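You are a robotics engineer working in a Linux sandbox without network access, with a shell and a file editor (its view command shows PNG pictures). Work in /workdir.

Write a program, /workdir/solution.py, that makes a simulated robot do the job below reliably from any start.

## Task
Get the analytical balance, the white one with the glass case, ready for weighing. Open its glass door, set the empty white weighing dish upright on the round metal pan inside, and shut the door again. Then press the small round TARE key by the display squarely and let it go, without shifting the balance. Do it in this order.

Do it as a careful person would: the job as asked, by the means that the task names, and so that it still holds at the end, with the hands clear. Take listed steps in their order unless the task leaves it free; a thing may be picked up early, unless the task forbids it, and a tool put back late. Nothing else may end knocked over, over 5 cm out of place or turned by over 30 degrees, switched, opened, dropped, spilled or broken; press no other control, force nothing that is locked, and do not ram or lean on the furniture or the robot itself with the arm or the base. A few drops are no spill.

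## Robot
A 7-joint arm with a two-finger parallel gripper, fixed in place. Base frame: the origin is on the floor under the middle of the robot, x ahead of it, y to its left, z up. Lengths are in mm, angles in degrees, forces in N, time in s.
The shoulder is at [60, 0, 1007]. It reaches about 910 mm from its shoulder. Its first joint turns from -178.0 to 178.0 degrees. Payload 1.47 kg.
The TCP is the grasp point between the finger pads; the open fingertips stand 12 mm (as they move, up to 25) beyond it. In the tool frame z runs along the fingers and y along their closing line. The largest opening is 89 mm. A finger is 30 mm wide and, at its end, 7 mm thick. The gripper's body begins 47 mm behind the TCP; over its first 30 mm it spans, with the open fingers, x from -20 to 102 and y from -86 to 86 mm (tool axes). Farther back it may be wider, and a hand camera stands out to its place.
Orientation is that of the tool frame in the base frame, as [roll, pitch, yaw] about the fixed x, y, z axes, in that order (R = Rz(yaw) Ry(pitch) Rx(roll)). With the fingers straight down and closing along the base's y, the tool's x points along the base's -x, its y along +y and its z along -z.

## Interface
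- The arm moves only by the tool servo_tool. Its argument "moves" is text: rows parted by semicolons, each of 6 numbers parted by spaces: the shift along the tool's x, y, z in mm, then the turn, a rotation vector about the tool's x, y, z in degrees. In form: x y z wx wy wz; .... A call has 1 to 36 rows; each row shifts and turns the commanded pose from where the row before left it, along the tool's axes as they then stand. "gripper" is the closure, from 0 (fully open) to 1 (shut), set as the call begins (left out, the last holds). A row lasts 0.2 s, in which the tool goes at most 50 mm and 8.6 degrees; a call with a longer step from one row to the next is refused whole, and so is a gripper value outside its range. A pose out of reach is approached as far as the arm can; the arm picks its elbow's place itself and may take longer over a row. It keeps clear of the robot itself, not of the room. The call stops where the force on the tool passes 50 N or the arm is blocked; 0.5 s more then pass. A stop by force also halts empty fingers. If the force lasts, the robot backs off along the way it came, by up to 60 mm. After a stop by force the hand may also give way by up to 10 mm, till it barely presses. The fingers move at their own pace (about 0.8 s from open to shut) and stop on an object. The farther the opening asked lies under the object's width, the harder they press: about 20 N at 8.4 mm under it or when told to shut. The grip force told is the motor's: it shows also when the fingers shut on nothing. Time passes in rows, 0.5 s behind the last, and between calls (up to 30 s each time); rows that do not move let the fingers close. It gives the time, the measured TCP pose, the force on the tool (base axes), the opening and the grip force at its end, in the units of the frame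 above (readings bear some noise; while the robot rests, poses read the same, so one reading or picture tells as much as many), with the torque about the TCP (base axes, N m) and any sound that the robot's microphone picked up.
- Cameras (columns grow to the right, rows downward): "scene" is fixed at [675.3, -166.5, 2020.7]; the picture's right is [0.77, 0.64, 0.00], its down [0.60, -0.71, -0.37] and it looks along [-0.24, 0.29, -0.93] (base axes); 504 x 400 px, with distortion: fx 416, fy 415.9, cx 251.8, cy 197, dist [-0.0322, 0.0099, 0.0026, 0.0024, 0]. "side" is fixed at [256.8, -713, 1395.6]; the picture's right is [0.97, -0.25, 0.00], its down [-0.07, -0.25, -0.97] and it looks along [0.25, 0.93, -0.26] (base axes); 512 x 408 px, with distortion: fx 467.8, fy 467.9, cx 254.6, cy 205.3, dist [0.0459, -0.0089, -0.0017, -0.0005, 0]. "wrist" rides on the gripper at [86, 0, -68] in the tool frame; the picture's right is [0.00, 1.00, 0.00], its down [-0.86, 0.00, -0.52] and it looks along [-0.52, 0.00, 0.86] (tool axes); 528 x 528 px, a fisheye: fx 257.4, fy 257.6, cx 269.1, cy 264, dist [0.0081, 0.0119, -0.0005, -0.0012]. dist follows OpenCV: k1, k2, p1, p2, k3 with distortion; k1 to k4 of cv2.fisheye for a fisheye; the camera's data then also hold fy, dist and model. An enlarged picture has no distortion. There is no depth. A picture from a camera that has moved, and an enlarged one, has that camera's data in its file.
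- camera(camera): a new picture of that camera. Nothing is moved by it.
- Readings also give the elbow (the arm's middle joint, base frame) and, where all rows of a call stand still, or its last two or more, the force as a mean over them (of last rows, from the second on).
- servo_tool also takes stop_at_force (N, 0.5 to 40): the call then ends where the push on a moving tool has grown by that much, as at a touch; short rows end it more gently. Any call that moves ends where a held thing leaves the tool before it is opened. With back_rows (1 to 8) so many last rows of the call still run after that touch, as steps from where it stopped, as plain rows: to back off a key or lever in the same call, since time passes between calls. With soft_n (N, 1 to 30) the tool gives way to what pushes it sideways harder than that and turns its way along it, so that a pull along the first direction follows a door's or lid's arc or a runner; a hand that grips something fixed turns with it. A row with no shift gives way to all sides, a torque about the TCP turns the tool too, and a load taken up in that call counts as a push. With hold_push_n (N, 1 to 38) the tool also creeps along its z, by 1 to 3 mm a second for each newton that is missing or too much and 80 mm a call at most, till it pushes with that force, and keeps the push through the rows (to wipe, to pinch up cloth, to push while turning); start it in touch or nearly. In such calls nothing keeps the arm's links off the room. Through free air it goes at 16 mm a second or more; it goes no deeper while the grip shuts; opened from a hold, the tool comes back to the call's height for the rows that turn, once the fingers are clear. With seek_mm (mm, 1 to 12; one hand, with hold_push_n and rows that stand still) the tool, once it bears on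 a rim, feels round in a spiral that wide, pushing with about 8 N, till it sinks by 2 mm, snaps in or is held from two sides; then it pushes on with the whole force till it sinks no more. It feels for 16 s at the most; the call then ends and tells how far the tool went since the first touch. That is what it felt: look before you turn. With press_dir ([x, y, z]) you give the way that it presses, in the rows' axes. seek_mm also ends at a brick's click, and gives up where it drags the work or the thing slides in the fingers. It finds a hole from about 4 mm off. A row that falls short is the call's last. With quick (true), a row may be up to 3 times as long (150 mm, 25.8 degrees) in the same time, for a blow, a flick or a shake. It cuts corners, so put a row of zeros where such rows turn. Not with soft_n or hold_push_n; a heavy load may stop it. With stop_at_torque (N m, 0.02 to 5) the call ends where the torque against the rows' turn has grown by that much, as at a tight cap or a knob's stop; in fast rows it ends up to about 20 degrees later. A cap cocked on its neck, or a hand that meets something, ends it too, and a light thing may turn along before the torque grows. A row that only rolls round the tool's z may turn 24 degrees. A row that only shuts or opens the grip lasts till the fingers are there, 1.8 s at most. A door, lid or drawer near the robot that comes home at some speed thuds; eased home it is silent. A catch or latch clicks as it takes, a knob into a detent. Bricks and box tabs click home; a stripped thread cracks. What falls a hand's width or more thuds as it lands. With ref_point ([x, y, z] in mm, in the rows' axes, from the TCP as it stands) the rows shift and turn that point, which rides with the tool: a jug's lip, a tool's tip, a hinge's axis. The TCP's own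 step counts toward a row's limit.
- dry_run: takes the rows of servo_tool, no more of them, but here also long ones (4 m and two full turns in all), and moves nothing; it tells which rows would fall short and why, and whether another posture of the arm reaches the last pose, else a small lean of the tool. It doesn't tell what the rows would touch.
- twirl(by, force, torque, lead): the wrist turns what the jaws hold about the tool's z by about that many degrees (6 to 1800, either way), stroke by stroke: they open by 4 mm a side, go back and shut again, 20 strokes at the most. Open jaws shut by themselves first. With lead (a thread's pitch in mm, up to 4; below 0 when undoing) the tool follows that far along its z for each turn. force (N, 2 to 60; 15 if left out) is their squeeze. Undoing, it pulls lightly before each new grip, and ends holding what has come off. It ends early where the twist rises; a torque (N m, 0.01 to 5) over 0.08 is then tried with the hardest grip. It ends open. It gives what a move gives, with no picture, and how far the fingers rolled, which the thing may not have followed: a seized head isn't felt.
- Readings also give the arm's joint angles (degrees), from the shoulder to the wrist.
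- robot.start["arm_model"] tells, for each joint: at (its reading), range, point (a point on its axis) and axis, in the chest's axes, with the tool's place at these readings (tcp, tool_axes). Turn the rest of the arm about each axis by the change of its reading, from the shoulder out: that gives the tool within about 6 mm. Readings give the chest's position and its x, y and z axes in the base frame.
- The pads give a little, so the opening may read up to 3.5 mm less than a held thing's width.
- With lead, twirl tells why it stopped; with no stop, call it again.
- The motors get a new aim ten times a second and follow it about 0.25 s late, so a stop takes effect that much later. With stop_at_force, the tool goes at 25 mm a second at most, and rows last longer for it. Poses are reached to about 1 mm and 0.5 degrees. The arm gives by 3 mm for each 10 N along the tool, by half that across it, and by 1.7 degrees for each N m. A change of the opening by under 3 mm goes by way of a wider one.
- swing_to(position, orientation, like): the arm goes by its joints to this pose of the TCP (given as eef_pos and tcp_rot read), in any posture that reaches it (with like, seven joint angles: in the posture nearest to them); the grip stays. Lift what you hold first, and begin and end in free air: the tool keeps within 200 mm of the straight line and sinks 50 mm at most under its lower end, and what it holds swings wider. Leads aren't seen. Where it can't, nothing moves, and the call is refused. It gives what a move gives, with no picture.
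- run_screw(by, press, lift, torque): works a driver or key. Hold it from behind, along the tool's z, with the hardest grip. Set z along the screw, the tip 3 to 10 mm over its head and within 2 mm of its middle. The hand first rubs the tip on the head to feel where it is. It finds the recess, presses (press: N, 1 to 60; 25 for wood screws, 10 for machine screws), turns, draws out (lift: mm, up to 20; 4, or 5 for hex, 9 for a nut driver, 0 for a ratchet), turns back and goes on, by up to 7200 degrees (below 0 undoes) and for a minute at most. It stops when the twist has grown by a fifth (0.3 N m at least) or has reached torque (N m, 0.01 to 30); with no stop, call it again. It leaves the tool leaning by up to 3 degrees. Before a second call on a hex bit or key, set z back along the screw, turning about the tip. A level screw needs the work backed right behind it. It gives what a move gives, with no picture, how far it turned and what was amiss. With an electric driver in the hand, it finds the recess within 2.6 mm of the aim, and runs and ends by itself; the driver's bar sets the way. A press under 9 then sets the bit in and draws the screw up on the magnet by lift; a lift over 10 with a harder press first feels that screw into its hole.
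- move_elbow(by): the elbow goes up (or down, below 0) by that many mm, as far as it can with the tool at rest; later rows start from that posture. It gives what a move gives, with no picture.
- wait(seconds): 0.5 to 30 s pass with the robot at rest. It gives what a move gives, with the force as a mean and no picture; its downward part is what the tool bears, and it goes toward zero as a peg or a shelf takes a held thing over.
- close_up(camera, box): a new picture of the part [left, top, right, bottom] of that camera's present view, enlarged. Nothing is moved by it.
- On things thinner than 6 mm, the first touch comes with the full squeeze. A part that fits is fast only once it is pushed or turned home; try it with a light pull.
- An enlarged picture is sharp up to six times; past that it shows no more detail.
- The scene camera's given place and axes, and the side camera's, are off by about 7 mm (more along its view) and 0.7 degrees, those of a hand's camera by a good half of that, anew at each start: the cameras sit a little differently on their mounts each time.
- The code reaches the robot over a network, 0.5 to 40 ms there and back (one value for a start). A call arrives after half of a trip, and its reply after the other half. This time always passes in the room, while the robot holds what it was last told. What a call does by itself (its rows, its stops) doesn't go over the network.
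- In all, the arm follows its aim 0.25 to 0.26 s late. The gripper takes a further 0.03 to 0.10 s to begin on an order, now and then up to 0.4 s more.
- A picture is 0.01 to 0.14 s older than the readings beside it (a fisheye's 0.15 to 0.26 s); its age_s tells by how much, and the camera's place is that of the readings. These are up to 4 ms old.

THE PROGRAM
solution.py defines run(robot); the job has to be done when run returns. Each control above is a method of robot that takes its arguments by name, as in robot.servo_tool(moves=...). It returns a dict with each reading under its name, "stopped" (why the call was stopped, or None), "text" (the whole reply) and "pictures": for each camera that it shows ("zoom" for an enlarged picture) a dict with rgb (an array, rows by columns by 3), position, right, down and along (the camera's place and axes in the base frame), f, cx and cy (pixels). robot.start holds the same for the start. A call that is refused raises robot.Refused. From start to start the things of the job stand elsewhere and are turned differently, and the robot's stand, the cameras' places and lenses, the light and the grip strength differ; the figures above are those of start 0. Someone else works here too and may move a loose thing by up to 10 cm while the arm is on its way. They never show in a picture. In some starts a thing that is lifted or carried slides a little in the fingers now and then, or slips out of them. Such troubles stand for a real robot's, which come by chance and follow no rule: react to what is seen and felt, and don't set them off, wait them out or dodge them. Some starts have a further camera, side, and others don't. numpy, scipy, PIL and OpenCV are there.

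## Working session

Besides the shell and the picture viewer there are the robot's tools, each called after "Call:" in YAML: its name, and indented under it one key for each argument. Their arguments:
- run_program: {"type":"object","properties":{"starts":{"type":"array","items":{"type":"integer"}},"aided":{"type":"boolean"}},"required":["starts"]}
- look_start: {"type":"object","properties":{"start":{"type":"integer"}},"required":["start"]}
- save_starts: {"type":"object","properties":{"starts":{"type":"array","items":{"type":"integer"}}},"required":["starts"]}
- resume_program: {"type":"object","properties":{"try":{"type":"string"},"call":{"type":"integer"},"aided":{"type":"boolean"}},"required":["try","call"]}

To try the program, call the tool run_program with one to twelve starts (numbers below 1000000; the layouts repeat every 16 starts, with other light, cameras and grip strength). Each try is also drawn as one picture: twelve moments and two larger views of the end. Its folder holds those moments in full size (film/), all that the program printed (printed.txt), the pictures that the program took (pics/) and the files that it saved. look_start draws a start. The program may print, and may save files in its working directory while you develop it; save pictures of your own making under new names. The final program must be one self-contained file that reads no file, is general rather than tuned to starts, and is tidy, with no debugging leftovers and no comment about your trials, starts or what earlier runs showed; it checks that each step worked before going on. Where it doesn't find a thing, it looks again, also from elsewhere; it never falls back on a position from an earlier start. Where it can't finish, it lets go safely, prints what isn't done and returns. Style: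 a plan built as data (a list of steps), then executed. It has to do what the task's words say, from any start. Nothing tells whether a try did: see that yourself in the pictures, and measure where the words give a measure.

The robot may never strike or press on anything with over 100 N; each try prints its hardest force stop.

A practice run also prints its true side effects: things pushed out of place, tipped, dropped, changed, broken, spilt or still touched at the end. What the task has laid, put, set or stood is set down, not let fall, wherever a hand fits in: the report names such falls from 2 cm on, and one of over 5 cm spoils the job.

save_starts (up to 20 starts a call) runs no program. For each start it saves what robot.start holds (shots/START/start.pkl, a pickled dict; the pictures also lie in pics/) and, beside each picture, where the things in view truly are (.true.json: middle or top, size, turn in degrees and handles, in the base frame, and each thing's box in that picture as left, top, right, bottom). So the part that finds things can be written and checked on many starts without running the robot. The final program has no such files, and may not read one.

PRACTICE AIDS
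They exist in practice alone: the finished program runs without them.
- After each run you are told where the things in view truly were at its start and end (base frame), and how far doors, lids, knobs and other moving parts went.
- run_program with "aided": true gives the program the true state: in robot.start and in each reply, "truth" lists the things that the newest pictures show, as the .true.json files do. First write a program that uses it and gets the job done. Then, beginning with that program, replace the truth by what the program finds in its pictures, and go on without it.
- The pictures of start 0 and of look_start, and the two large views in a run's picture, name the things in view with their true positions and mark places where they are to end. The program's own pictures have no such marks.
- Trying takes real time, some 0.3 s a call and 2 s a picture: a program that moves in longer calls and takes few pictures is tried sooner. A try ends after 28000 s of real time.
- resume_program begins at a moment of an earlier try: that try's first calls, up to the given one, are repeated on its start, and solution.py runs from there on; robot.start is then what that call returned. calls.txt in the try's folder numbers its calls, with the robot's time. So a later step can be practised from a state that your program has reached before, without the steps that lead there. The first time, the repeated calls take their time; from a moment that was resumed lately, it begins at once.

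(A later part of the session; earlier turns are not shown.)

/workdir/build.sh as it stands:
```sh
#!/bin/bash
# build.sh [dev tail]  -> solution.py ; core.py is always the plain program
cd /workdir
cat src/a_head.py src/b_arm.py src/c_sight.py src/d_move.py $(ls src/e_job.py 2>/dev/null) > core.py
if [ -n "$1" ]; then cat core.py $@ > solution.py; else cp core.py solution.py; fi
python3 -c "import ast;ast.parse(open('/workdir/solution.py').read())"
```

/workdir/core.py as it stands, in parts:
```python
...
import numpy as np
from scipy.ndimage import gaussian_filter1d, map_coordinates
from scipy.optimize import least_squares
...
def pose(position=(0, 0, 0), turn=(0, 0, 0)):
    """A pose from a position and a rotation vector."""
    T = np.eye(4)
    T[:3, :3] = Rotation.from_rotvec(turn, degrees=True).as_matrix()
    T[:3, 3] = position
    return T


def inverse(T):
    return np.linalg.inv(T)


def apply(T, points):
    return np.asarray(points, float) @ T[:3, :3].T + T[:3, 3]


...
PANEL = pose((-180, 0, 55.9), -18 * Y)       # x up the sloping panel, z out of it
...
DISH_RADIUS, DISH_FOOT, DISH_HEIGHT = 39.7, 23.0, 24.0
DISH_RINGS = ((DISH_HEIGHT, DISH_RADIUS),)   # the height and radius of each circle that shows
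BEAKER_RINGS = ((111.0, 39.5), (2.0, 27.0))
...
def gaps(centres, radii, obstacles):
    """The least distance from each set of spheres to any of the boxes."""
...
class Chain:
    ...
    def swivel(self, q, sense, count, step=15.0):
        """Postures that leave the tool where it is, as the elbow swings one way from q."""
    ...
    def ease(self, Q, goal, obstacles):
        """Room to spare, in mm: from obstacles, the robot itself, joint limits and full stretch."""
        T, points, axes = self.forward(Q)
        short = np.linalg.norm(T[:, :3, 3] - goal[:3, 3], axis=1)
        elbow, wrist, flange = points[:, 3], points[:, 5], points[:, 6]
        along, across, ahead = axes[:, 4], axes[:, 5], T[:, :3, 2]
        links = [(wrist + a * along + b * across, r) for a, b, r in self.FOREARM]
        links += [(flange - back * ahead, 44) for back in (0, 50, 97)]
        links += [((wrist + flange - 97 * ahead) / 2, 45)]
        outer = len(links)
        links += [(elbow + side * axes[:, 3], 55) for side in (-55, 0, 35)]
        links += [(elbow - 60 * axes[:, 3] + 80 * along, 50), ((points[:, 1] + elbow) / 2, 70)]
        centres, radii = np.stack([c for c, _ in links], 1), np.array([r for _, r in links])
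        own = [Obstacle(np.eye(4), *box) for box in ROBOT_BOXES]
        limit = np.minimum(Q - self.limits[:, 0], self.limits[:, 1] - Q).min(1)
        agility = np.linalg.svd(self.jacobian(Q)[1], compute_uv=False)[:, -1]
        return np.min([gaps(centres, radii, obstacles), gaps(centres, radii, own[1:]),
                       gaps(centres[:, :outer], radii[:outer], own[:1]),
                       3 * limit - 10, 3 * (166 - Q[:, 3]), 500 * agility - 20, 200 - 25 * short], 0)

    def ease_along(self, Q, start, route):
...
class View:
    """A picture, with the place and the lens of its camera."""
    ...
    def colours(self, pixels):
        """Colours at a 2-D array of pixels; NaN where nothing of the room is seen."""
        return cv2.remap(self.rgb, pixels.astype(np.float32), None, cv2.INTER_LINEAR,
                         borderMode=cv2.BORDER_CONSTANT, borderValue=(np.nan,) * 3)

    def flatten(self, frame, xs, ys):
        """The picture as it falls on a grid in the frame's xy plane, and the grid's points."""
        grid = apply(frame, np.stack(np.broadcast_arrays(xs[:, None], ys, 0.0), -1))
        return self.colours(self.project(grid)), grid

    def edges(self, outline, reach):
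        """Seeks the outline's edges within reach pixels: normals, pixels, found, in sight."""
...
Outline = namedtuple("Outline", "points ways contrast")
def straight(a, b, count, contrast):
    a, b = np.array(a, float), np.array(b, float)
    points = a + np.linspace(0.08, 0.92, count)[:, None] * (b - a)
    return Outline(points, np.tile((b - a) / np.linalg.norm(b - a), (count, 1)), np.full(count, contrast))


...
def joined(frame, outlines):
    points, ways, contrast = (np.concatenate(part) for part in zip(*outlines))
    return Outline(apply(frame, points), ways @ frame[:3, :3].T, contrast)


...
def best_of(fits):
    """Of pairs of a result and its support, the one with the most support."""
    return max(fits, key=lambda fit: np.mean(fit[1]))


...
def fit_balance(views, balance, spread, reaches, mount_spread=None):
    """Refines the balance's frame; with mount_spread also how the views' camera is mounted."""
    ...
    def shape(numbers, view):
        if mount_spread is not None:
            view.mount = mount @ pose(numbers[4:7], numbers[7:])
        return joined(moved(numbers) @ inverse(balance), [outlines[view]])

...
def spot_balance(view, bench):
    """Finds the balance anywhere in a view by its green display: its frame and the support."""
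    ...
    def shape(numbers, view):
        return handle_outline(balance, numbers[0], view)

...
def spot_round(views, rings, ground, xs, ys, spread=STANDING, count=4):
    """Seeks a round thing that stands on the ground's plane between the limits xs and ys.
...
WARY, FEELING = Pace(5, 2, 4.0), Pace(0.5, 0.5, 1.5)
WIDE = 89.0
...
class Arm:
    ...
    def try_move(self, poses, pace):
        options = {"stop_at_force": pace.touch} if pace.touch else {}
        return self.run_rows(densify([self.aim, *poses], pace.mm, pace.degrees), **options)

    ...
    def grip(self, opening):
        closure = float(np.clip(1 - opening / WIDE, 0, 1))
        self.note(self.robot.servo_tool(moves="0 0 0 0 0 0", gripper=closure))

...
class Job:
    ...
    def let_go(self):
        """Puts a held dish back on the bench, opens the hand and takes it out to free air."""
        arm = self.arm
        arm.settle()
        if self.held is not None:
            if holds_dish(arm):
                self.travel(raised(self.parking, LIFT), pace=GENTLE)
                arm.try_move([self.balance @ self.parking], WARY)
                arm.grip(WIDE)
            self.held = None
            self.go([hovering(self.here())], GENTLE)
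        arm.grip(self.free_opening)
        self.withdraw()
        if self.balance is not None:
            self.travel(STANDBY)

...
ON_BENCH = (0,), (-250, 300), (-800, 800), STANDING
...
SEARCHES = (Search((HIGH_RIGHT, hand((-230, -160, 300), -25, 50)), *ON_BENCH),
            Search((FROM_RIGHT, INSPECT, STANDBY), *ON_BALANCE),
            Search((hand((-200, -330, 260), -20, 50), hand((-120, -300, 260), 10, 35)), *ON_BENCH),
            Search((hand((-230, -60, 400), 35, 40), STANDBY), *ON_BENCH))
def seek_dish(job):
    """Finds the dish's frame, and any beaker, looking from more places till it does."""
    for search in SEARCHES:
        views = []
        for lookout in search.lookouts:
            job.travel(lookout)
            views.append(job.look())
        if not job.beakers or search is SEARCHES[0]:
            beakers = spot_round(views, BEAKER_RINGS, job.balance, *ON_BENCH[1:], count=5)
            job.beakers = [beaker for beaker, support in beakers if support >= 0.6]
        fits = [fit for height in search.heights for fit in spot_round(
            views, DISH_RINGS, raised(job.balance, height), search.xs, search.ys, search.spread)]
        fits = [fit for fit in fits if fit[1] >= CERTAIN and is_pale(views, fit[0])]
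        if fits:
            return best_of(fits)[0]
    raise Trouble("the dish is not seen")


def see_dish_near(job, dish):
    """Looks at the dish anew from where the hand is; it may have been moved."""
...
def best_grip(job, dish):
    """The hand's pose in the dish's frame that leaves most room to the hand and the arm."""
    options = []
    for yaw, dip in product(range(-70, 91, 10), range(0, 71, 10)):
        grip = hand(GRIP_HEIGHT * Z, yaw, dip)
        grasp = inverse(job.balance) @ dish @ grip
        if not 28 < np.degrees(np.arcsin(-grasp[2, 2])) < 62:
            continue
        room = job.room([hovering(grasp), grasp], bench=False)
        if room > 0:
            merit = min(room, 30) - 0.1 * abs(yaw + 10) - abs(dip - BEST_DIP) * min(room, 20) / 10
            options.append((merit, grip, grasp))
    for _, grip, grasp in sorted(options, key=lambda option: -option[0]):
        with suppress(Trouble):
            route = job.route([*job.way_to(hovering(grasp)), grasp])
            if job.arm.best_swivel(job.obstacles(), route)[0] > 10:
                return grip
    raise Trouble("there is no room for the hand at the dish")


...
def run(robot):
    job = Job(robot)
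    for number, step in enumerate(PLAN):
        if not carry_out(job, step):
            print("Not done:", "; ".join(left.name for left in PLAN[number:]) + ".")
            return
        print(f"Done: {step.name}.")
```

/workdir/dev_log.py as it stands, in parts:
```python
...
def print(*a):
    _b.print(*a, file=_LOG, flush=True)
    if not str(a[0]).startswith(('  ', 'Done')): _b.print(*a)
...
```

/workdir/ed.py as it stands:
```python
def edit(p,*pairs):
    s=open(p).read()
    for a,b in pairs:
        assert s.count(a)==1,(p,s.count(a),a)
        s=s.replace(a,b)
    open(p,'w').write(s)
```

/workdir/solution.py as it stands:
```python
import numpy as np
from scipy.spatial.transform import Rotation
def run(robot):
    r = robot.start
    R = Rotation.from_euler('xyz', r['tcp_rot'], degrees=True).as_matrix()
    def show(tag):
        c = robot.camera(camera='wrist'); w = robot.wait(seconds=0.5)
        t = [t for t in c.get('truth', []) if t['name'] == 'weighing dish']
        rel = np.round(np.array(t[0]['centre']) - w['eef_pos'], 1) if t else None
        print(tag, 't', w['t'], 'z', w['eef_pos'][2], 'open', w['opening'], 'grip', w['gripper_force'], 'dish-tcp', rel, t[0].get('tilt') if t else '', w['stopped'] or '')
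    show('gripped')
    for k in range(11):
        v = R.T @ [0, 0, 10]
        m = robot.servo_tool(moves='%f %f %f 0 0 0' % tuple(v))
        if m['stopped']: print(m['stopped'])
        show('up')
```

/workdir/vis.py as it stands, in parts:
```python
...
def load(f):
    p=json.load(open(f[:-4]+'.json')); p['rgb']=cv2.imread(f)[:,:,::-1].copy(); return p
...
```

```bash
cd /workdir && cat ed.py && awk 'length>100 {print FILENAME":"FNR": "length": "$0}' src/*.py; python3 -m pyflakes core.py 2>&1 | head
```

```text
def edit(p,*pairs):
    s=open(p).read()
    for a,b in pairs:
        assert s.count(a)==1,(p,s.count(a),a)
        s=s.replace(a,b)
    open(p,'w').write(s)
src/b_arm.py:91: 103:             heading = free * (sense * np.sign(free[2]) if heading is None else np.sign(free @ heading))
src/b_arm.py:114: 101:                        3 * limit - 10, 3 * (166 - Q[:, 3]), 500 * agility - 20, 200 - 25 * short], 0)
src/c_sight.py:25: 101:             hidden |= np.hypot(columns - self.centre[0], rows - self.centre[1]) > 1.1 * self.focal[0]
src/c_sight.py:66: 101:         profile = np.mean([self.colours(lines + k * along[:, None]) for k in (-1.5, 0, 1.5)], (0, 3))
src/c_sight.py:89: 106:     return Outline(points, np.tile((b - a) / np.linalg.norm(b - a), (count, 1)), np.full(count, contrast))
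src/c_sight.py:211: 111:     return joined(np.eye(4), [straight(middle + side * (left + 24 * Z), middle + side * (left - 24 * Z), 10, 1)
src/c_sight.py:221: 101:     borne = [np.mean([view.edges(shape([angle], view), 1)[2] for view in views]) for angle in angles]
src/c_sight.py:231: 103:     rgb, _ = view.flatten(balance @ PANEL, np.arange(near + 3, far - 3), np.arange(3 - half, half - 3))
src/c_sight.py:260: 102:     """Refines a round thing's frame (the middle of its foot) by its rings; also gives the support."""
src/d_move.py:94: 101:         arcs = [np.r_[[self.joints], self.chain.swivel(self.joints, sense, 16)] for sense in (-1, 1)]
python3.13: No module named pyflakes
```

```bash
cd /workdir && cat cache.py t_beak.py; ls runs/023_start2024/pics | tr '\n' ' '; grep -n camera runs/023_start2024/calls.txt | tr '\n' ' '
```

```text
import sys,glob,pickle,os,re
import numpy as np
import core as c, vis, topdown
def get(run):
    f=f'my/cache_{os.path.basename(run)}.pkl'
    if os.path.exists(f): return pickle.load(open(f,'rb'))
    s=int(run.split('start')[1]); B,T=topdown.truth(s); B=B.copy(); B[2,3]=900
    fs=sorted(glob.glob(run+'/pics/*_wrist.png'))[1:]
    views=[c.View(vis.load(f)) for f in fs[:5]]
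    Bf,sup=c.fit_balance(views,B,(10,10,10,3),(14,9,5,3,2,2),(5,5,7,.5,.5,.5))
    out=dict(B=Bf,Bt=B,T=T,mount=views[0].mount,fs=fs,sup=sup,s=s)
    pickle.dump(out,open(f,'wb')); return out
def tcp(d,view):
    cam=np.eye(4); cam[:3,:3]=np.array([[0,1,0],[-.857,0,-.515],[-.515,0,.857]]).T; cam[:3,3]=[86,0,-68]
    return c.inverse(d['B'])@view.stated@c.inverse(cam)
if __name__=='__main__':
    np.set_printoptions(precision=0,suppress=True,linewidth=200)
    for s in range(16):
        B,T=topdown.truth(s); Bi=np.linalg.inv(B)
        print(s,'shoulder',(Bi@[60,0,0,1])[:2].round(),{k:(Bi@[*t['centre'],1])[:2].round().tolist() for k,t in T.items() if 'balance' not in k})
    for run in sorted(glob.glob('runs/00[67]*')):
        d=get(run); print(run,np.round(d['sup'],2).tolist(),[(f[-13:-10],tcp(d,c.View(vis.load(f)))[:3,3].round().tolist()) for f in d['fs'][7:12]])
import cache,glob,re,numpy as np,core as c,vis,sys
from core import *
from multiprocessing import Pool
def one(run):
    d=cache.get(run); B=d['B']
    t=re.search(r'array\(\[ *(-?[\d.]+), *(-?[\d.]+) *\]\)',[l for l in open(run+'/printed.txt') if 'rings 39.5' in l][0]); t=np.array(t.groups(),float)
    views=[View(vis.load(f),d['mount']) for f in d['fs'][7:9]]
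    xs, ys = np.arange(-250, 300, 2.0), np.arange(-800, 800, 2.0)
    rim=np.mean([roundness(v,raised(B,BEAKER_HEIGHT),BEAKER_RADIUS,xs,ys) for v in views],0)
    foot=np.mean([roundness(v,raised(B,2),BEAKER_FOOT,xs,ys) for v in views],0)
    out=[]
    for i,j in summits(rim+foot,5,15):
        T=B@pose((xs[i],ys[j],0))
        o=[ring(BEAKER_HEIGHT*Z,BEAKER_RADIUS,32,0),ring(2*Z,BEAKER_FOOT,32,0)]
        n,s=fit_edges(views,lambda n,v:joined(T@pose((*n,0)),o),np.zeros(2),3,(3,2))
        out.append(('*' if np.hypot(xs[i]-t[0],ys[j]-t[1])<8 else '')+'(%.0f %.0f) %.2f+%.2f s%.2f'%(xs[i],ys[j],rim[i,j],foot[i,j],s.mean()))
    return '%2d '%d['s']+' | '.join(out)
print('\n'.join(Pool(4).map(one,sorted(glob.glob('runs/00[67]*')))))
000_scene.json 000_scene.png 000_side.json 000_side.png 000_wrist.json 000_wrist.png 013_wrist.json 013_wrist.png 021_wrist.json 021_wrist.png 025_wrist.json 025_wrist.png 028_wrist.json 028_wrist.png 032_wrist.json 032_wrist.png 036_wrist.json 036_wrist.png 059_wrist.json 059_wrist.png 081_wrist.json 081_wrist.png 084_wrist.json 084_wrist.png 089_wrist.json 089_wrist.png 092_wrist.json 092_wrist.png 098_wrist.json 098_wrist.png 101_wrist.json 101_wrist.png 105_wrist.json 105_wrist.png 119_wrist.json 119_wrist.png 122_wrist.json 122_wrist.png 130_wrist.json 130_wrist.png 134_wrist.json 134_wrist.png 139_wrist.json 139_wrist.png 142_wrist.json 142_wrist.png 145_wrist.json 145_wrist.png 151_wrist.json 151_wrist.png 156_wrist.json 156_wrist.png 166_wrist.json 166_wrist.png 169_wrist.json 169_wrist.png 189_wrist.json 189_wrist.png 209_wrist.json 209_wrist.png 212_wrist.json 212_wrist.png 215_wrist.json 215_wrist.png 227_wrist.json 227_wrist.png 10:10 18.2 s camera 17:17 27.7 s camera 20:20 31.8 s camera 23:23 35.0 s camera 26:26 37.3 s camera 29:29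 44.1 s camera 47:47 78.5 s camera 64:64 107.9 s camera 67:67 111.8 s camera 71:71 116.1 s camera 74:74 119.5 s camera 78:78 132.6 s camera 81:81 136.3 s camera 84:84 139.8 s camera 96:96 159.5 s camera 99:99 163.0 s camera 106:106 172.7 s camera 109:109 176.3 s camera 113:113 189.9 s camera 116:116 193.6 s camera 119:119 197.1 s camera 124:124 207.9 s camera 128:128 216.2 s camera 137:137 231.7 s camera 140:140 235.3 s camera 157:157 264.7 s camera 175:175 296.2 s camera 178:178 299.2 s camera 181:181 303.2 s camera 192:192 319.1 s camera 
```

```bash
cd /workdir && ./build.sh && cat > t_beak2.py <<'EOF'
import glob,sys,re,numpy as np,vis
from core import *
from multiprocessing import Pool
CAM=np.eye(4); CAM[:3,:3]=np.array([[0,1,0],[-.857,0,-.515],[-.515,0,.857]]).T; CAM[:3,3]=[86,0,-68]
def survey(run):
    fs=sorted(glob.glob(run+'/pics/*_wrist.png'))[1:]
    views=[View(vis.load(f)) for f in fs[:5]]
    B,_=spot_balance(views[0],900)
    B,sup=fit_balance(views,B,(10,10,10,3),(14,9,5,3,2,2),(5,5,7,.5,.5,.5))
    return B,views[0].mount,fs
def one(run):
    B,mount,fs=survey(run); V=[View(vis.load(f),mount) for f in fs]; out=[]
    for a,b in zip(V,V[1:]):
        at=lambda v,T: np.linalg.norm((inverse(B)@v.stated@inverse(CAM))[:3,3]-T[:3,3])<12
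        if at(a,SEARCHES[0].lookouts[0]) and at(b,SEARCHES[0].lookouts[1]):
            f=lambda c:' '.join('(%.0f,%.0f)%.2f'%(*apply(inverse(B),T[:3,3])[:2],s) for T,s in sorted(c,key=lambda x:-x[1])[:3])
            out.append(run[-5:]+' B '+f(spot_round([a,b],BEAKER_RINGS,B,*ON_BENCH[1:],count=5))+'  D '+f(spot_round([a,b],DISH_RINGS,B,*ON_BENCH[1:])))
    return '\n'.join(out)
if __name__=='__main__': print('\n'.join(Pool(2).map(one,sorted(glob.glob(sys.argv[1])))))
EOF
export OMP_NUM_THREADS=1; python3 t_beak2.py 'runs/023*'
```

```text
t1120 B (-80,-526)0.79 (-23,-17)0.46 (-113,-2)0.33  D (-200,-472)0.90 (-45,-619)0.63 (18,34)0.35
t1233 B (-80,-472)0.74 (-22,-18)0.43 (-111,-4)0.34  D (-124,-344)0.97 (-129,-326)0.65 (23,34)0.41
t1233 B (-80,-472)0.75 (-23,-17)0.46 (-103,-232)0.36  D (-93,-235)1.00 (-85,-218)0.59 (-113,-240)0.56
t1346 B (-154,-381)0.69 (-26,-17)0.47 (-154,-256)0.45  D (-156,-267)0.95 (-146,-249)0.57 (1,25)0.41
t1459 B (-22,-381)0.79 (-42,-484)0.60 (-20,-170)0.46  D (-16,-167)1.00 (-36,-173)0.62 (-49,-480)0.55
t1572 B (-81,-486)0.79 (-25,-16)0.45 (-101,-245)0.39  D (-90,-247)1.00 (-110,-252)0.57 (-96,-227)0.47
t1685 B (-81,-508)0.81 (-26,-16)0.40 (-115,-4)0.28  D (-171,-370)0.84 (-164,-353)0.46 (4,26)0.31
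t1798 B (42,-381)0.85 (21,-487)0.54 (-24,-18)0.44  D (-87,-240)1.00 (-106,-246)0.55 (26,-480)0.41
t1911 B (-81,-532)0.79 (-27,-16)0.40 (-65,-282)0.36  D (-28,-314)1.00 (-33,-296)0.65 (-47,-318)0.51
t1911 B (-80,-532)0.78 (-99,-147)0.46 (-89,-160)0.42  D (-88,-147)1.00 (-99,-165)0.56 (-107,-135)0.45
t2024 B (-80,-536)0.70 (-168,-160)0.42 (-186,-170)0.40  D (-171,-176)0.97 (2,24)0.30 (-101,-1)0.27
t2024 B (-80,-535)0.84 (-149,-169)0.62 (-148,-152)0.51  D (-146,-167)0.95 (-45,-629)0.46 (1,24)0.35
t2024 B (-80,-536)0.71 (-149,-168)0.59 (-145,-151)0.45  D (-146,-167)0.92 (-45,-630)0.47 (9,17)0.32
t2139 B (-49,-382)0.76 (-170,-242)0.51 (-27,-14)0.46  D (-167,-238)0.91 (-194,-155)0.39 (8,19)0.34
t2139 B (-49,-382)0.73 (26,-665)0.47 (-111,-218)0.44  D (-101,-221)1.00 (-120,-227)0.59 (3,26)0.28
t2252 B (-148,-382)0.71 (-105,-185)0.46 (-23,-19)0.45  D (-91,-192)1.00 (-85,-210)0.64 (-110,-198)0.61
t2365 B (-46,-381)0.83 (-185,-267)0.56 (29,-668)0.52  D (-183,-263)0.98 (-74,-480)0.62 (3,25)0.36
```

```bash
cd /workdir && cp -r src my/src_v2 && python3 - <<'EOF'
from ed import edit
edit('src/b_arm.py',
('''            heading = free * (sense * np.sign(free[2]) if heading is None else np.sign(free @ heading))
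''','''            heading = free * np.sign(sense * free[2] if heading is None else free @ heading)
'''),
('''        return np.min([gaps(centres, radii, obstacles), gaps(centres, radii, own[1:]),
                       gaps(centres[:, :outer], radii[:outer], own[:1]),
                       3 * limit - 10, 3 * (166 - Q[:, 3]), 500 * agility - 20, 200 - 25 * short], 0)
''','''        clearances = [gaps(centres, radii, obstacles), gaps(centres, radii, own[1:]),
                      gaps(centres[:, :outer], radii[:outer], own[:1])]
        reserves = [3 * limit - 10, 3 * (166 - Q[:, 3]), 500 * agility - 20, 200 - 25 * short]
        return np.min(clearances + reserves, 0)
'''))
edit('src/c_sight.py',
('''            hidden |= np.hypot(columns - self.centre[0], rows - self.centre[1]) > 1.1 * self.focal[0]
''','''            hidden |= np.hypot(columns - picture["cx"], rows - picture["cy"]) > 1.1 * picture["f"]
'''),
('''        profile = np.mean([self.colours(lines + k * along[:, None]) for k in (-1.5, 0, 1.5)], (0, 3))
        slope = gaussian_filter1d(profile, 1.5, axis=1, order=1, truncate=3) * 4
''','''        strips = [self.colours(lines + k * along[:, None]) for k in (-1.5, 0, 1.5)]
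        slope = gaussian_filter1d(np.mean(strips, (0, 3)), 1.5, axis=1, order=1, truncate=3) * 4
'''),
('''    return Outline(points, np.tile((b - a) / np.linalg.norm(b - a), (count, 1)), np.full(count, contrast))
''','''    way = (b - a) / np.linalg.norm(b - a)
    return Outline(points, np.tile(way, (count, 1)), np.full(count, contrast))
'''),
('''    return joined(np.eye(4), [straight(middle + side * (left + 24 * Z), middle + side * (left - 24 * Z), 10, 1)
                              for side in (-1, 1)])
''','''    flanks = [straight(side * (left + 24 * Z), side * (left - 24 * Z), 10, 1) for side in (-1, 1)]
    return joined(pose(middle), flanks)
'''),
('''    borne = [np.mean([view.edges(shape([angle], view), 1)[2] for view in views]) for angle in angles]
''','''    borne = [np.mean([view.edges(shape([angle], view), 1)[2] for view in views])
             for angle in angles]
'''),
('''    rgb, _ = view.flatten(balance @ PANEL, np.arange(near + 3, far - 3), np.arange(3 - half, half - 3))
''','''    xs, ys = np.arange(near + 3, far - 3), np.arange(3 - half, half - 3)
    rgb, _ = view.flatten(balance @ PANEL, xs, ys)
'''),
('''    """Refines a round thing's frame (the middle of its foot) by its rings; also gives the support."""
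''','''    """Refines a round thing's frame, in the middle of its foot, and gives the support too."""
'''))
edit('src/d_move.py',
('''        arcs = [np.r_[[self.joints], self.chain.swivel(self.joints, sense, 16)] for sense in (-1, 1)]
''','''        q = self.joints
        arcs = [np.r_[[q], self.chain.swivel(q, sense, 16)] for sense in (-1, 1)]
'''))
edit('src/a_head.py',
('from scipy.ndimage import gaussian_filter1d, map_coordinates','from scipy.ndimage import gaussian_filter1d'))
edit('src/e_job.py',
('''                arm.try_move([self.balance @ self.parking], WARY)
                arm.grip(WIDE)
            self.held = None
''','''                arm.try_move([self.balance @ self.parking], WARY)
            arm.grip(WIDE)
            self.held = None
'''),
('''        if fits:
            return best_of(fits)[0]
''','''        if fits:
            dish, _ = best_of(fits)
            job.beakers = [beaker for beaker in job.beakers
                           if np.linalg.norm(beaker[:2, 3] - dish[:2, 3]) > 1.5 * DISH_RADIUS]
            return dish
'''),
('product(range(-70, 91, 10), range(0, 71, 10))','product(range(-70, 91, 5), range(0, 71, 10))'))
EOF
grep -n map_coordinates src/*.py; ./build.sh dev_log.py; awk 'length>100' core.py; python3 - <<'EOF'
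import ast,re
s=open('/workdir/core.py').read(); t=ast.parse(s)
names=set()
for n in ast.walk(t):
    if isinstance(n,(ast.FunctionDef,ast.ClassDef)): names.add(n.name)
    if isinstance(n,ast.Name) and isinstance(n.ctx,ast.Store): names.add(n.id)
    if isinstance(n,ast.Attribute) and isinstance(n.ctx,ast.Store): names.add(n.attr)
    if isinstance(n,ast.alias): names.add(n.asname or n.name)
print([k for k in names if len(re.findall(r'\b'+k+r'\b',s))<2])
EOF
```

```text
['run']
```

```bash
cd /workdir && ./build.sh && cmp core.py solution.py && wc -l solution.py && python3 -c "print([ (s,s%16) for s in [3001,3114,3230,3343,3456,3569,3682,3795,3908,4021,4134,4247]])"
```

```text
1216 solution.py
[(3001, 9), (3114, 10), (3230, 14), (3343, 15), (3456, 0), (3569, 1), (3682, 2), (3795, 3), (3908, 4), (4021, 5), (4134, 6), (4247, 7)]
```

Call:
run_program:
  starts: [3001,3114,3230,3343,3456,3569,3682,3795,3908,4021,4134,4247]

```text
start 3001: the program ran to its end; ended at 251 s after 156 calls; force stops 0; side effects: none; picture: runs/025_start3001/film.png
truly, at the start (base frame, mm): analytical balance door middle [520.0, 233.0, 1118.0], turned to 0.0 degrees (shut 0.0, open 100.0); weighing dish middle [690.0, 18.0, 912.0], turned -24.0 degrees; analytical balance pan top [580.0, 297.0, 974.0], turned 45.0 degrees; analytical balance tare key middle [488.0, 134.0, 956.0], slid to -0.0 (shut 0.0, open 2.0)
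truly, at the end (base frame, mm): analytical balance door middle [520.0, 233.0, 1118.0], turned to 0.0 degrees (shut 0.0, open 100.0); weighing dish middle [580.0, 298.0, 986.0], turned -15.0 degrees; analytical balance pan top [580.0, 297.0, 974.0], turned 45.0 degrees; analytical balance tare key middle [488.0, 134.0, 956.0], slid to -0.0 (shut 0.0, open 2.0); analytical balance middle [557.0, 274.0, 1092.0], turned 45.0 degrees; analytical balance weighing pan middle [580.0, 297.0, 970.0], slid to 0.0 (shut 0.0, open 1.0)
truly, parts that move: analytical balance door turns from 0 (shut) to 100 (open) degrees: 0 at the start, 0 to 96.8 on the way, 0 at the end; analytical balance tare key slides from 0 (shut) to 2 (open) mm: -0 at the start, -0 to -0 on the way, -0 at the end; analytical balance weighing pan slides from 0 (shut) to 1 (open) mm: -0 at the start, -0 to 0.1 on the way, 0 at the end; archive drawer slides from 0 (shut) to 380 (open) mm: 0 at the start, 0 to 0 on the way, 0 at the end; storage drawer slides from 0 (shut) to 380 (open) mm: 0 at the start, 0 to 0 on the way, 0 at the end
Done: find the balance.
Done: measure where the balance stands.
Done: open the glass door.
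Done: set the dish on the pan.
Done: shut the glass door.
Done: press TARE.
Done: take the hand clear.

start 3114: the program ran to its end; ended at 262 s after 165 calls; force stops 0; side effects: none; picture: runs/025_start3114/film.png
truly, at the start (base frame, mm): analytical balance door middle [520.0, 233.0, 1118.0], turned to 0.0 degrees (shut 0.0, open 100.0); weighing dish middle [740.0, 64.0, 912.0], turned 1.0 degrees; analytical balance pan top [580.0, 297.0, 974.0], turned 45.0 degrees; analytical balance tare key middle [488.0, 134.0, 956.0], slid to -0.0 (shut 0.0, open 2.0)
truly, at the end (base frame, mm): analytical balance door middle [520.0, 233.0, 1118.0], turned to 0.0 degrees (shut 0.0, open 100.0); weighing dish middle [581.0, 297.0, 986.0], turned 11.0 degrees; analytical balance pan top [580.0, 297.0, 974.0], turned 45.0 degrees; analytical balance tare key middle [488.0, 134.0, 956.0], slid to -0.0 (shut 0.0, open 2.0); analytical balance middle [557.0, 274.0, 1092.0], turned 45.0 degrees; analytical balance weighing pan middle [580.0, 297.0, 970.0], slid to 0.0 (shut 0.0, open 1.0)
truly, parts that move: analytical balance door turns from 0 (shut) to 100 (open) degrees: 0 at the start, 0 to 97.4 on the way, 0 at the end; analytical balance tare key slides from 0 (shut) to 2 (open) mm: -0 at the start, -0 to -0 on the way, -0 at the end; analytical balance weighing pan slides from 0 (shut) to 1 (open) mm: -0 at the start, -0 to 0.2 on the way, 0 at the end; archive drawer slides from 0 (shut) to 380 (open) mm: 0 at the start, 0 to 0 on the way, 0 at the end; storage drawer slides from 0 (shut) to 380 (open) mm: 0 at the start, 0 to 0 on the way, 0 at the end
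Done: find the balance.
Done: measure where the balance stands.
Done: open the glass door.
Done: set the dish on the pan.
Done: shut the glass door.
Done: press TARE.
Done: take the hand clear.

start 3230: the program ran to its end; ended at 261 s after 161 calls; force stops 0; side effects: none; picture: runs/025_start3230/film.png
truly, at the start (base frame, mm): analytical balance door middle [555.0, 269.0, 1118.0], turned to 0.0 degrees (shut 0.0, open 100.0); weighing dish middle [639.0, 28.0, 912.0], turned 50.0 degrees; analytical balance pan top [615.0, 332.0, 974.0], turned 45.0 degrees; analytical balance tare key middle [523.0, 170.0, 956.0], slid to -0.0 (shut 0.0, open 2.0)
truly, at the end (base frame, mm): analytical balance door middle [555.0, 269.0, 1118.0], turned to 0.0 degrees (shut 0.0, open 100.0); weighing dish middle [614.0, 332.0, 986.0], turned 56.0 degrees; analytical balance pan top [615.0, 332.0, 974.0], turned 45.0 degrees; analytical balance tare key middle [523.0, 170.0, 956.0], slid to -0.0 (shut 0.0, open 2.0); analytical balance middle [592.0, 309.0, 1092.0], turned 45.0 degrees; analytical balance weighing pan middle [615.0, 332.0, 970.0], slid to 0.0 (shut 0.0, open 1.0)
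truly, parts that move: analytical balance door turns from 0 (shut) to 100 (open) degrees: 0 at the start, 0 to 97.6 on the way, 0 at the end; analytical balance tare key slides from 0 (shut) to 2 (open) mm: -0 at the start, -0 to -0 on the way, -0 at the end; analytical balance weighing pan slides from 0 (shut) to 1 (open) mm: -0 at the start, -0 to 0.1 on the way, 0 at the end; archive drawer slides from 0 (shut) to 380 (open) mm: 0 at the start, 0 to 0 on the way, 0 at the end; storage drawer slides from 0 (shut) to 380 (open) mm: 0 at the start, 0 to 0 on the way, 0 at the end
Done: find the balance.
Done: measure where the balance stands.
Done: open the glass door.
Done: set the dish on the pan.
Done: shut the glass door.
Done: press TARE.
Done: take the hand clear.

start 3343: the program ran to its end; ended at 253 s after 159 calls; force stops 0; side effects: none; picture: runs/025_start3343/film.png
truly, at the start (base frame, mm): analytical balance door middle [520.0, 304.0, 1118.0], turned to 0.0 degrees (shut 0.0, open 100.0); weighing dish middle [656.0, 147.0, 912.0], turned -17.0 degrees; analytical balance pan top [580.0, 368.0, 974.0], turned 45.0 degrees; analytical balance tare key middle [488.0, 205.0, 956.0], slid to -0.0 (shut 0.0, open 2.0)
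truly, at the end (base frame, mm): analytical balance door middle [520.0, 304.0, 1118.0], turned to 0.0 degrees (shut 0.0, open 100.0); weighing dish middle [579.0, 369.0, 986.0], turned -31.0 degrees; analytical balance tare key middle [488.0, 205.0, 956.0], slid to -0.0 (shut 0.0, open 2.0); analytical balance middle [557.0, 345.0, 1092.0], turned 45.0 degrees; analytical balance weighing pan middle [580.0, 368.0, 970.0], slid to 0.0 (shut 0.0, open 1.0)
truly, parts that move: analytical balance door turns from 0 (shut) to 100 (open) degrees: 0 at the start, 0 to 97.6 on the way, 0 at the end; analytical balance tare key slides from 0 (shut) to 2 (open) mm: -0 at the start, -0 to -0 on the way, -0 at the end; analytical balance weighing pan slides from 0 (shut) to 1 (open) mm: -0 at the start, -0 to -0 on the way, 0 at the end; archive drawer slides from 0 (shut) to 380 (open) mm: 0 at the start, 0 to 0 on the way, 0 at the end; storage drawer slides from 0 (shut) to 380 (open) mm: 0 at the start, 0 to 0 on the way, 0 at the end
Done: find the balance.
Done: measure where the balance stands.
Done: open the glass door.
Done: set the dish on the pan.
Done: shut the glass door.
Done: press TARE.
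Done: take the hand clear.

start 3456: the program ran to its end; ended at 269 s after 162 calls; force stops 0; side effects: none; picture: runs/025_start3456/film.png
truly, at the start (base frame, mm): analytical balance door middle [449.0, 375.0, 1118.0], turned to 0.0 degrees (shut 0.0, open 100.0); weighing dish middle [702.0, -38.0, 912.0], turned -33.0 degrees; analytical balance pan top [509.0, 438.0, 974.0], turned 45.0 degrees; analytical balance tare key middle [417.0, 276.0, 956.0], slid to -0.0 (shut 0.0, open 2.0)
truly, at the end (base frame, mm): analytical balance door middle [449.0, 375.0, 1118.0], turned to 0.0 degrees (shut 0.0, open 100.0); weighing dish middle [510.0, 438.0, 986.0], turned -23.0 degrees; analytical balance pan top [509.0, 438.0, 974.0], turned 45.0 degrees; analytical balance tare key middle [417.0, 276.0, 956.0], slid to -0.0 (shut 0.0, open 2.0); analytical balance middle [486.0, 415.0, 1092.0], turned 45.0 degrees; analytical balance weighing pan middle [509.0, 438.0, 970.0], slid to 0.0 (shut 0.0, open 1.0)
truly, parts that move: analytical balance door turns from 0 (shut) to 100 (open) degrees: 0 at the start, 0 to 98.5 on the way, 0 at the end; analytical balance tare key slides from 0 (shut) to 2 (open) mm: -0 at the start, -0 to -0 on the way, -0 at the end; analytical balance weighing pan slides from 0 (shut) to 1 (open) mm: -0 at the start, -0 to -0 on the way, 0 at the end; archive drawer slides from 0 (shut) to 380 (open) mm: 0 at the start, 0 to 0 on the way, 0 at the end; storage drawer slides from 0 (shut) to 380 (open) mm: 0 at the start, 0 to 0 on the way, 0 at the end
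Done: find the balance.
Done: measure where the balance stands.
Done: open the glass door.
Done: set the dish on the pan.
Done: shut the glass door.
Done: press TARE.
Done: take the hand clear.

start 3569: the program ran to its end; ended at 300 s after 194 calls; force stops 0; side effects: none; picture: runs/025_start3569/film.png
truly, at the start (base frame, mm): analytical balance door middle [520.0, 304.0, 1118.0], turned to 0.0 degrees (shut 0.0, open 100.0); weighing dish middle [735.0, 37.0, 912.0], turned -90.0 degrees; analytical balance pan top [580.0, 368.0, 974.0], turned 45.0 degrees; analytical balance tare key middle [488.0, 205.0, 956.0], slid to -0.0 (shut 0.0, open 2.0)
truly, at the end (base frame, mm): analytical balance door middle [520.0, 304.0, 1118.0], turned to 0.0 degrees (shut 0.0, open 100.0); weighing dish middle [579.0, 368.0, 986.0], turned -80.0 degrees; analytical balance pan top [580.0, 368.0, 974.0], turned 45.0 degrees; analytical balance tare key middle [488.0, 205.0, 956.0], slid to -0.0 (shut 0.0, open 2.0); analytical balance middle [557.0, 345.0, 1092.0], turned 45.0 degrees; analytical balance weighing pan middle [580.0, 368.0, 970.0], slid to 0.0 (shut 0.0, open 1.0)
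truly, parts that move: analytical balance door turns from 0 (shut) to 100 (open) degrees: 0 at the start, 0 to 98.2 on the way, 0 at the end; analytical balance tare key slides from 0 (shut) to 2 (open) mm: -0 at the start, -0 to -0 on the way, -0 at the end; analytical balance weighing pan slides from 0 (shut) to 1 (open) mm: -0 at the start, -0 to -0 on the way, 0 at the end; archive drawer slides from 0 (shut) to 380 (open) mm: 0 at the start, 0 to 0 on the way, 0 at the end; storage drawer slides from 0 (shut) to 380 (open) mm: 0 at the start, 0 to 0 on the way, 0 at the end
Done: find the balance.
Could not measure where the balance stands: the views of the balance do not agree.
Done: measure where the balance stands.
Done: open the glass door.
Done: set the dish on the pan.
Could not shut the glass door: the balance is not seen.
Could not shut the glass door: the balance is not seen.
Done: shut the glass door.
Could not press TARE: the balance is not seen.
Done: press TARE.
Done: take the hand clear.

start 3682: the program ran to its end; ended at 297 s after 195 calls; force stops 0; side effects: none; picture: runs/025_start3682/film.png
truly, at the start (base frame, mm): analytical balance door middle [152.0, 583.0, 1118.0], turned to 0.0 degrees (shut 0.0, open 100.0); weighing dish middle [417.0, 515.0, 912.0], turned 162.0 degrees; analytical balance pan top [150.0, 670.0, 974.0], turned 90.0 degrees; analytical balance tare key middle [200.0, 490.0, 956.0], slid to -0.0 (shut 0.0, open 2.0)
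truly, at the end (base frame, mm): analytical balance door middle [152.0, 582.0, 1118.0], turned to 0.0 degrees (shut 0.0, open 100.0); weighing dish middle [150.0, 669.0, 986.0], turned 138.0 degrees; analytical balance pan top [150.0, 670.0, 974.0], turned 90.0 degrees; analytical balance tare key middle [200.0, 490.0, 956.0], slid to -0.0 (shut 0.0, open 2.0); analytical balance middle [150.0, 638.0, 1092.0], turned 90.0 degrees; analytical balance weighing pan middle [150.0, 670.0, 970.0], slid to 0.0 (shut 0.0, open 1.0)
truly, parts that move: analytical balance door turns from 0 (shut) to 100 (open) degrees: 0 at the start, 0 to 98.1 on the way, 0 at the end; analytical balance tare key slides from 0 (shut) to 2 (open) mm: -0 at the start, -0 to -0 on the way, -0 at the end; analytical balance weighing pan slides from 0 (shut) to 1 (open) mm: -0 at the start, -0 to -0 on the way, 0 at the end; archive drawer slides from 0 (shut) to 380 (open) mm: 0 at the start, 0 to 0 on the way, 0 at the end; storage drawer slides from 0 (shut) to 380 (open) mm: 0 at the start, 0 to 0 on the way, 0 at the end
Done: find the balance.
Done: measure where the balance stands.
Done: open the glass door.
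Could not set the dish on the pan: the dish is no longer where it was.
Done: set the dish on the pan.
Done: shut the glass door.
Done: press TARE.
Done: take the hand clear.

start 3795: the program ran to its end; ended at 275 s after 171 calls; force stops 0; side effects: none; picture: runs/025_start3795/film.png
truly, at the start (base frame, mm): analytical balance door middle [532.0, 98.0, 1118.0], turned to 0.0 degrees (shut 0.0, open 100.0); weighing dish middle [605.0, -67.0, 912.0], turned -94.0 degrees; analytical balance pan top [620.0, 100.0, 974.0], turned 0.0 degrees; analytical balance tare key middle [440.0, 50.0, 956.0], slid to -0.0 (shut 0.0, open 2.0); analytical balance middle [588.0, 100.0, 1092.0], turned 0.0 degrees
truly, at the end (base frame, mm): analytical balance door middle [532.0, 98.0, 1118.0], turned to 0.0 degrees (shut 0.0, open 100.0); weighing dish middle [622.0, 99.0, 986.0], turned -146.0 degrees; analytical balance pan top [620.0, 100.0, 974.0], turned 0.0 degrees; analytical balance tare key middle [440.0, 50.0, 956.0], slid to -0.0 (shut 0.0, open 2.0); analytical balance middle [587.0, 100.0, 1092.0], turned 0.0 degrees; analytical balance weighing pan middle [620.0, 100.0, 970.0], slid to 0.0 (shut 0.0, open 1.0)
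truly, parts that move: analytical balance door turns from 0 (shut) to 100 (open) degrees: 0 at the start, 0 to 97.8 on the way, 0 at the end; analytical balance tare key slides from 0 (shut) to 2 (open) mm: -0 at the start, -0 to -0 on the way, -0 at the end; analytical balance weighing pan slides from 0 (shut) to 1 (open) mm: -0 at the start, -0 to 0.1 on the way, 0 at the end; archive drawer slides from 0 (shut) to 380 (open) mm: 0 at the start, 0 to 0 on the way, 0 at the end; storage drawer slides from 0 (shut) to 380 (open) mm: 0 at the start, 0 to 0 on the way, 0 at the end
Done: find the balance.
Done: measure where the balance stands.
Done: open the glass door.
Done: set the dish on the pan.
Done: shut the glass door.
Done: press TARE.
Done: take the hand clear.

start 3908: the program ran to its end; ended at 257 s after 159 calls; force stops 0; side effects: none; picture: runs/025_start3908/film.png
truly, at the start (base frame, mm): analytical balance door middle [582.0, -152.0, 1118.0], turned to 0.0 degrees (shut 0.0, open 100.0); weighing dish middle [581.0, -397.0, 912.0], turned -37.0 degrees; analytical balance pan top [670.0, -150.0, 974.0], turned 0.0 degrees; analytical balance tare key middle [490.0, -200.0, 956.0], slid to -0.0 (shut 0.0, open 2.0)
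truly, at the end (base frame, mm): analytical balance door middle [582.0, -152.0, 1118.0], turned to 0.0 degrees (shut 0.0, open 100.0); weighing dish middle [672.0, -151.0, 986.0], turned -28.0 degrees; analytical balance pan top [670.0, -150.0, 974.0], turned 0.0 degrees; analytical balance tare key middle [490.0, -200.0, 956.0], slid to -0.0 (shut 0.0, open 2.0); analytical balance middle [637.0, -150.0, 1092.0], turned 0.0 degrees; analytical balance weighing pan middle [670.0, -150.0, 970.0], slid to 0.0 (shut 0.0, open 1.0)
truly, parts that move: analytical balance door turns from 0 (shut) to 100 (open) degrees: 0 at the start, 0 to 97.3 on the way, 0 at the end; analytical balance tare key slides from 0 (shut) to 2 (open) mm: -0 at the start, -0 to -0 on the way, -0 at the end; analytical balance weighing pan slides from 0 (shut) to 1 (open) mm: -0 at the start, -0 to 0.1 on the way, 0 at the end; archive drawer slides from 0 (shut) to 380 (open) mm: 0 at the start, 0 to 0 on the way, 0 at the end; storage drawer slides from 0 (shut) to 380 (open) mm: 0 at the start, 0 to 0 on the way, 0 at the end
Done: find the balance.
Done: measure where the balance stands.
Done: open the glass door.
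Done: set the dish on the pan.
Done: shut the glass door.
Done: press TARE.
Done: take the hand clear.

start 4021: the program ran to its end; ended at 268 s after 173 calls; force stops 0; side effects: none; picture: runs/025_start4021/film.png
truly, at the start (base frame, mm): analytical balance door middle [532.0, -202.0, 1118.0], turned to 0.0 degrees (shut 0.0, open 100.0); weighing dish middle [450.0, -570.0, 912.0], turned -29.0 degrees; analytical balance pan top [620.0, -200.0, 974.0], turned 0.0 degrees; analytical balance tare key middle [440.0, -250.0, 956.0], slid to -0.0 (shut 0.0, open 2.0)
truly, at the end (base frame, mm): analytical balance door middle [532.0, -202.0, 1118.0], turned to 0.0 degrees (shut 0.0, open 100.0); weighing dish middle [621.0, -199.0, 986.0], turned -20.0 degrees; analytical balance pan top [620.0, -200.0, 974.0], turned 0.0 degrees; analytical balance tare key middle [440.0, -250.0, 956.0], slid to -0.0 (shut 0.0, open 2.0); analytical balance middle [587.0, -200.0, 1092.0], turned 0.0 degrees; analytical balance weighing pan middle [620.0, -200.0, 970.0], slid to 0.0 (shut 0.0, open 1.0)
truly, parts that move: analytical balance door turns from 0 (shut) to 100 (open) degrees: 0 at the start, 0 to 96.8 on the way, 0 at the end; analytical balance tare key slides from 0 (shut) to 2 (open) mm: -0 at the start, -0 to -0 on the way, -0 at the end; analytical balance weighing pan slides from 0 (shut) to 1 (open) mm: -0 at the start, -0 to 0.2 on the way, 0 at the end; archive drawer slides from 0 (shut) to 380 (open) mm: 0 at the start, 0 to 0 on the way, 0 at the end; storage drawer slides from 0 (shut) to 380 (open) mm: 0 at the start, 0 to 0 on the way, 0 at the end
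Done: find the balance.
Done: measure where the balance stands.
Done: open the glass door.
Done: set the dish on the pan.
Done: shut the glass door.
Done: press TARE.
Done: take the hand clear.

start 4134: the program ran to its end; ended at 304 s after 187 calls; force stops 0; side effects: none; picture: runs/025_start4134/film.png
truly, at the start (base frame, mm): analytical balance door middle [449.0, 233.0, 1118.0], turned to 0.0 degrees (shut 0.0, open 100.0); weighing dish middle [618.0, 66.0, 912.0], turned -68.0 degrees; analytical balance pan top [509.0, 297.0, 974.0], turned 45.0 degrees; analytical balance tare key middle [417.0, 134.0, 956.0], slid to -0.0 (shut 0.0, open 2.0); analytical balance middle [486.0, 274.0, 1092.0], turned 45.0 degrees; analytical balance weighing pan middle [509.0, 297.0, 970.0], slid to -0.0 (shut 0.0, open 1.0)
truly, at the end (base frame, mm): analytical balance door middle [449.0, 233.0, 1118.0], turned to 0.0 degrees (shut 0.0, open 100.0); weighing dish middle [509.0, 298.0, 986.0], turned -56.0 degrees; analytical balance pan top [509.0, 297.0, 974.0], turned 45.0 degrees; analytical balance tare key middle [417.0, 134.0, 956.0], slid to -0.0 (shut 0.0, open 2.0); analytical balance middle [486.0, 274.0, 1092.0], turned 45.0 degrees; analytical balance weighing pan middle [509.0, 297.0, 970.0], slid to 0.0 (shut 0.0, open 1.0)
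truly, parts that move: analytical balance door turns from 0 (shut) to 100 (open) degrees: 0 at the start, 0 to 97.8 on the way, 0 at the end; analytical balance tare key slides from 0 (shut) to 2 (open) mm: -0 at the start, -0 to -0 on the way, -0 at the end; analytical balance weighing pan slides from 0 (shut) to 1 (open) mm: -0 at the start, -0 to 0.1 on the way, 0 at the end; archive drawer slides from 0 (shut) to 380 (open) mm: 0 at the start, 0 to 0 on the way, 0 at the end; storage drawer slides from 0 (shut) to 380 (open) mm: 0 at the start, 0 to 0 on the way, 0 at the end
Done: find the balance.
Done: measure where the balance stands.
Done: open the glass door.
Could not set the dish on the pan: the dish has left the fingers.
Done: set the dish on the pan.
Done: shut the glass door.
Done: press TARE.
Done: take the hand clear.

start 4247: the program ran to its end; ended at 262 s after 167 calls; force stops 0; side effects: none; picture: runs/025_start4247/film.png
truly, at the start (base frame, mm): analytical balance door middle [449.0, 304.0, 1118.0], turned to 0.0 degrees (shut 0.0, open 100.0); weighing dish middle [712.0, 126.0, 912.0], turned -130.0 degrees; analytical balance pan top [509.0, 368.0, 974.0], turned 45.0 degrees; analytical balance tare key middle [417.0, 205.0, 956.0], slid to -0.0 (shut 0.0, open 2.0)
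truly, at the end (base frame, mm): analytical balance door middle [449.0, 304.0, 1118.0], turned to 0.0 degrees (shut 0.0, open 100.0); weighing dish middle [509.0, 369.0, 986.0], turned -121.0 degrees; analytical balance pan top [509.0, 368.0, 974.0], turned 45.0 degrees; analytical balance tare key middle [417.0, 205.0, 956.0], slid to -0.0 (shut 0.0, open 2.0); analytical balance middle [486.0, 345.0, 1092.0], turned 45.0 degrees; analytical balance weighing pan middle [509.0, 368.0, 970.0], slid to 0.0 (shut 0.0, open 1.0)
truly, parts that move: analytical balance door turns from 0 (shut) to 100 (open) degrees: 0 at the start, 0 to 96.8 on the way, 0 at the end; analytical balance tare key slides from 0 (shut) to 2 (open) mm: -0 at the start, -0 to -0 on the way, -0 at the end; analytical balance weighing pan slides from 0 (shut) to 1 (open) mm: -0 at the start, -0 to -0 on the way, 0 at the end; archive drawer slides from 0 (shut) to 380 (open) mm: 0 at the start, 0 to 0 on the way, 0 at the end; storage drawer slides from 0 (shut) to 380 (open) mm: 0 at the start, 0 to 0 on the way, 0 at the end
Done: find the balance.
Done: measure where the balance stands.
Done: open the glass door.
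Done: set the dish on the pan.
Done: shut the glass door.
Done: press TARE.
Done: take the hand clear.
```

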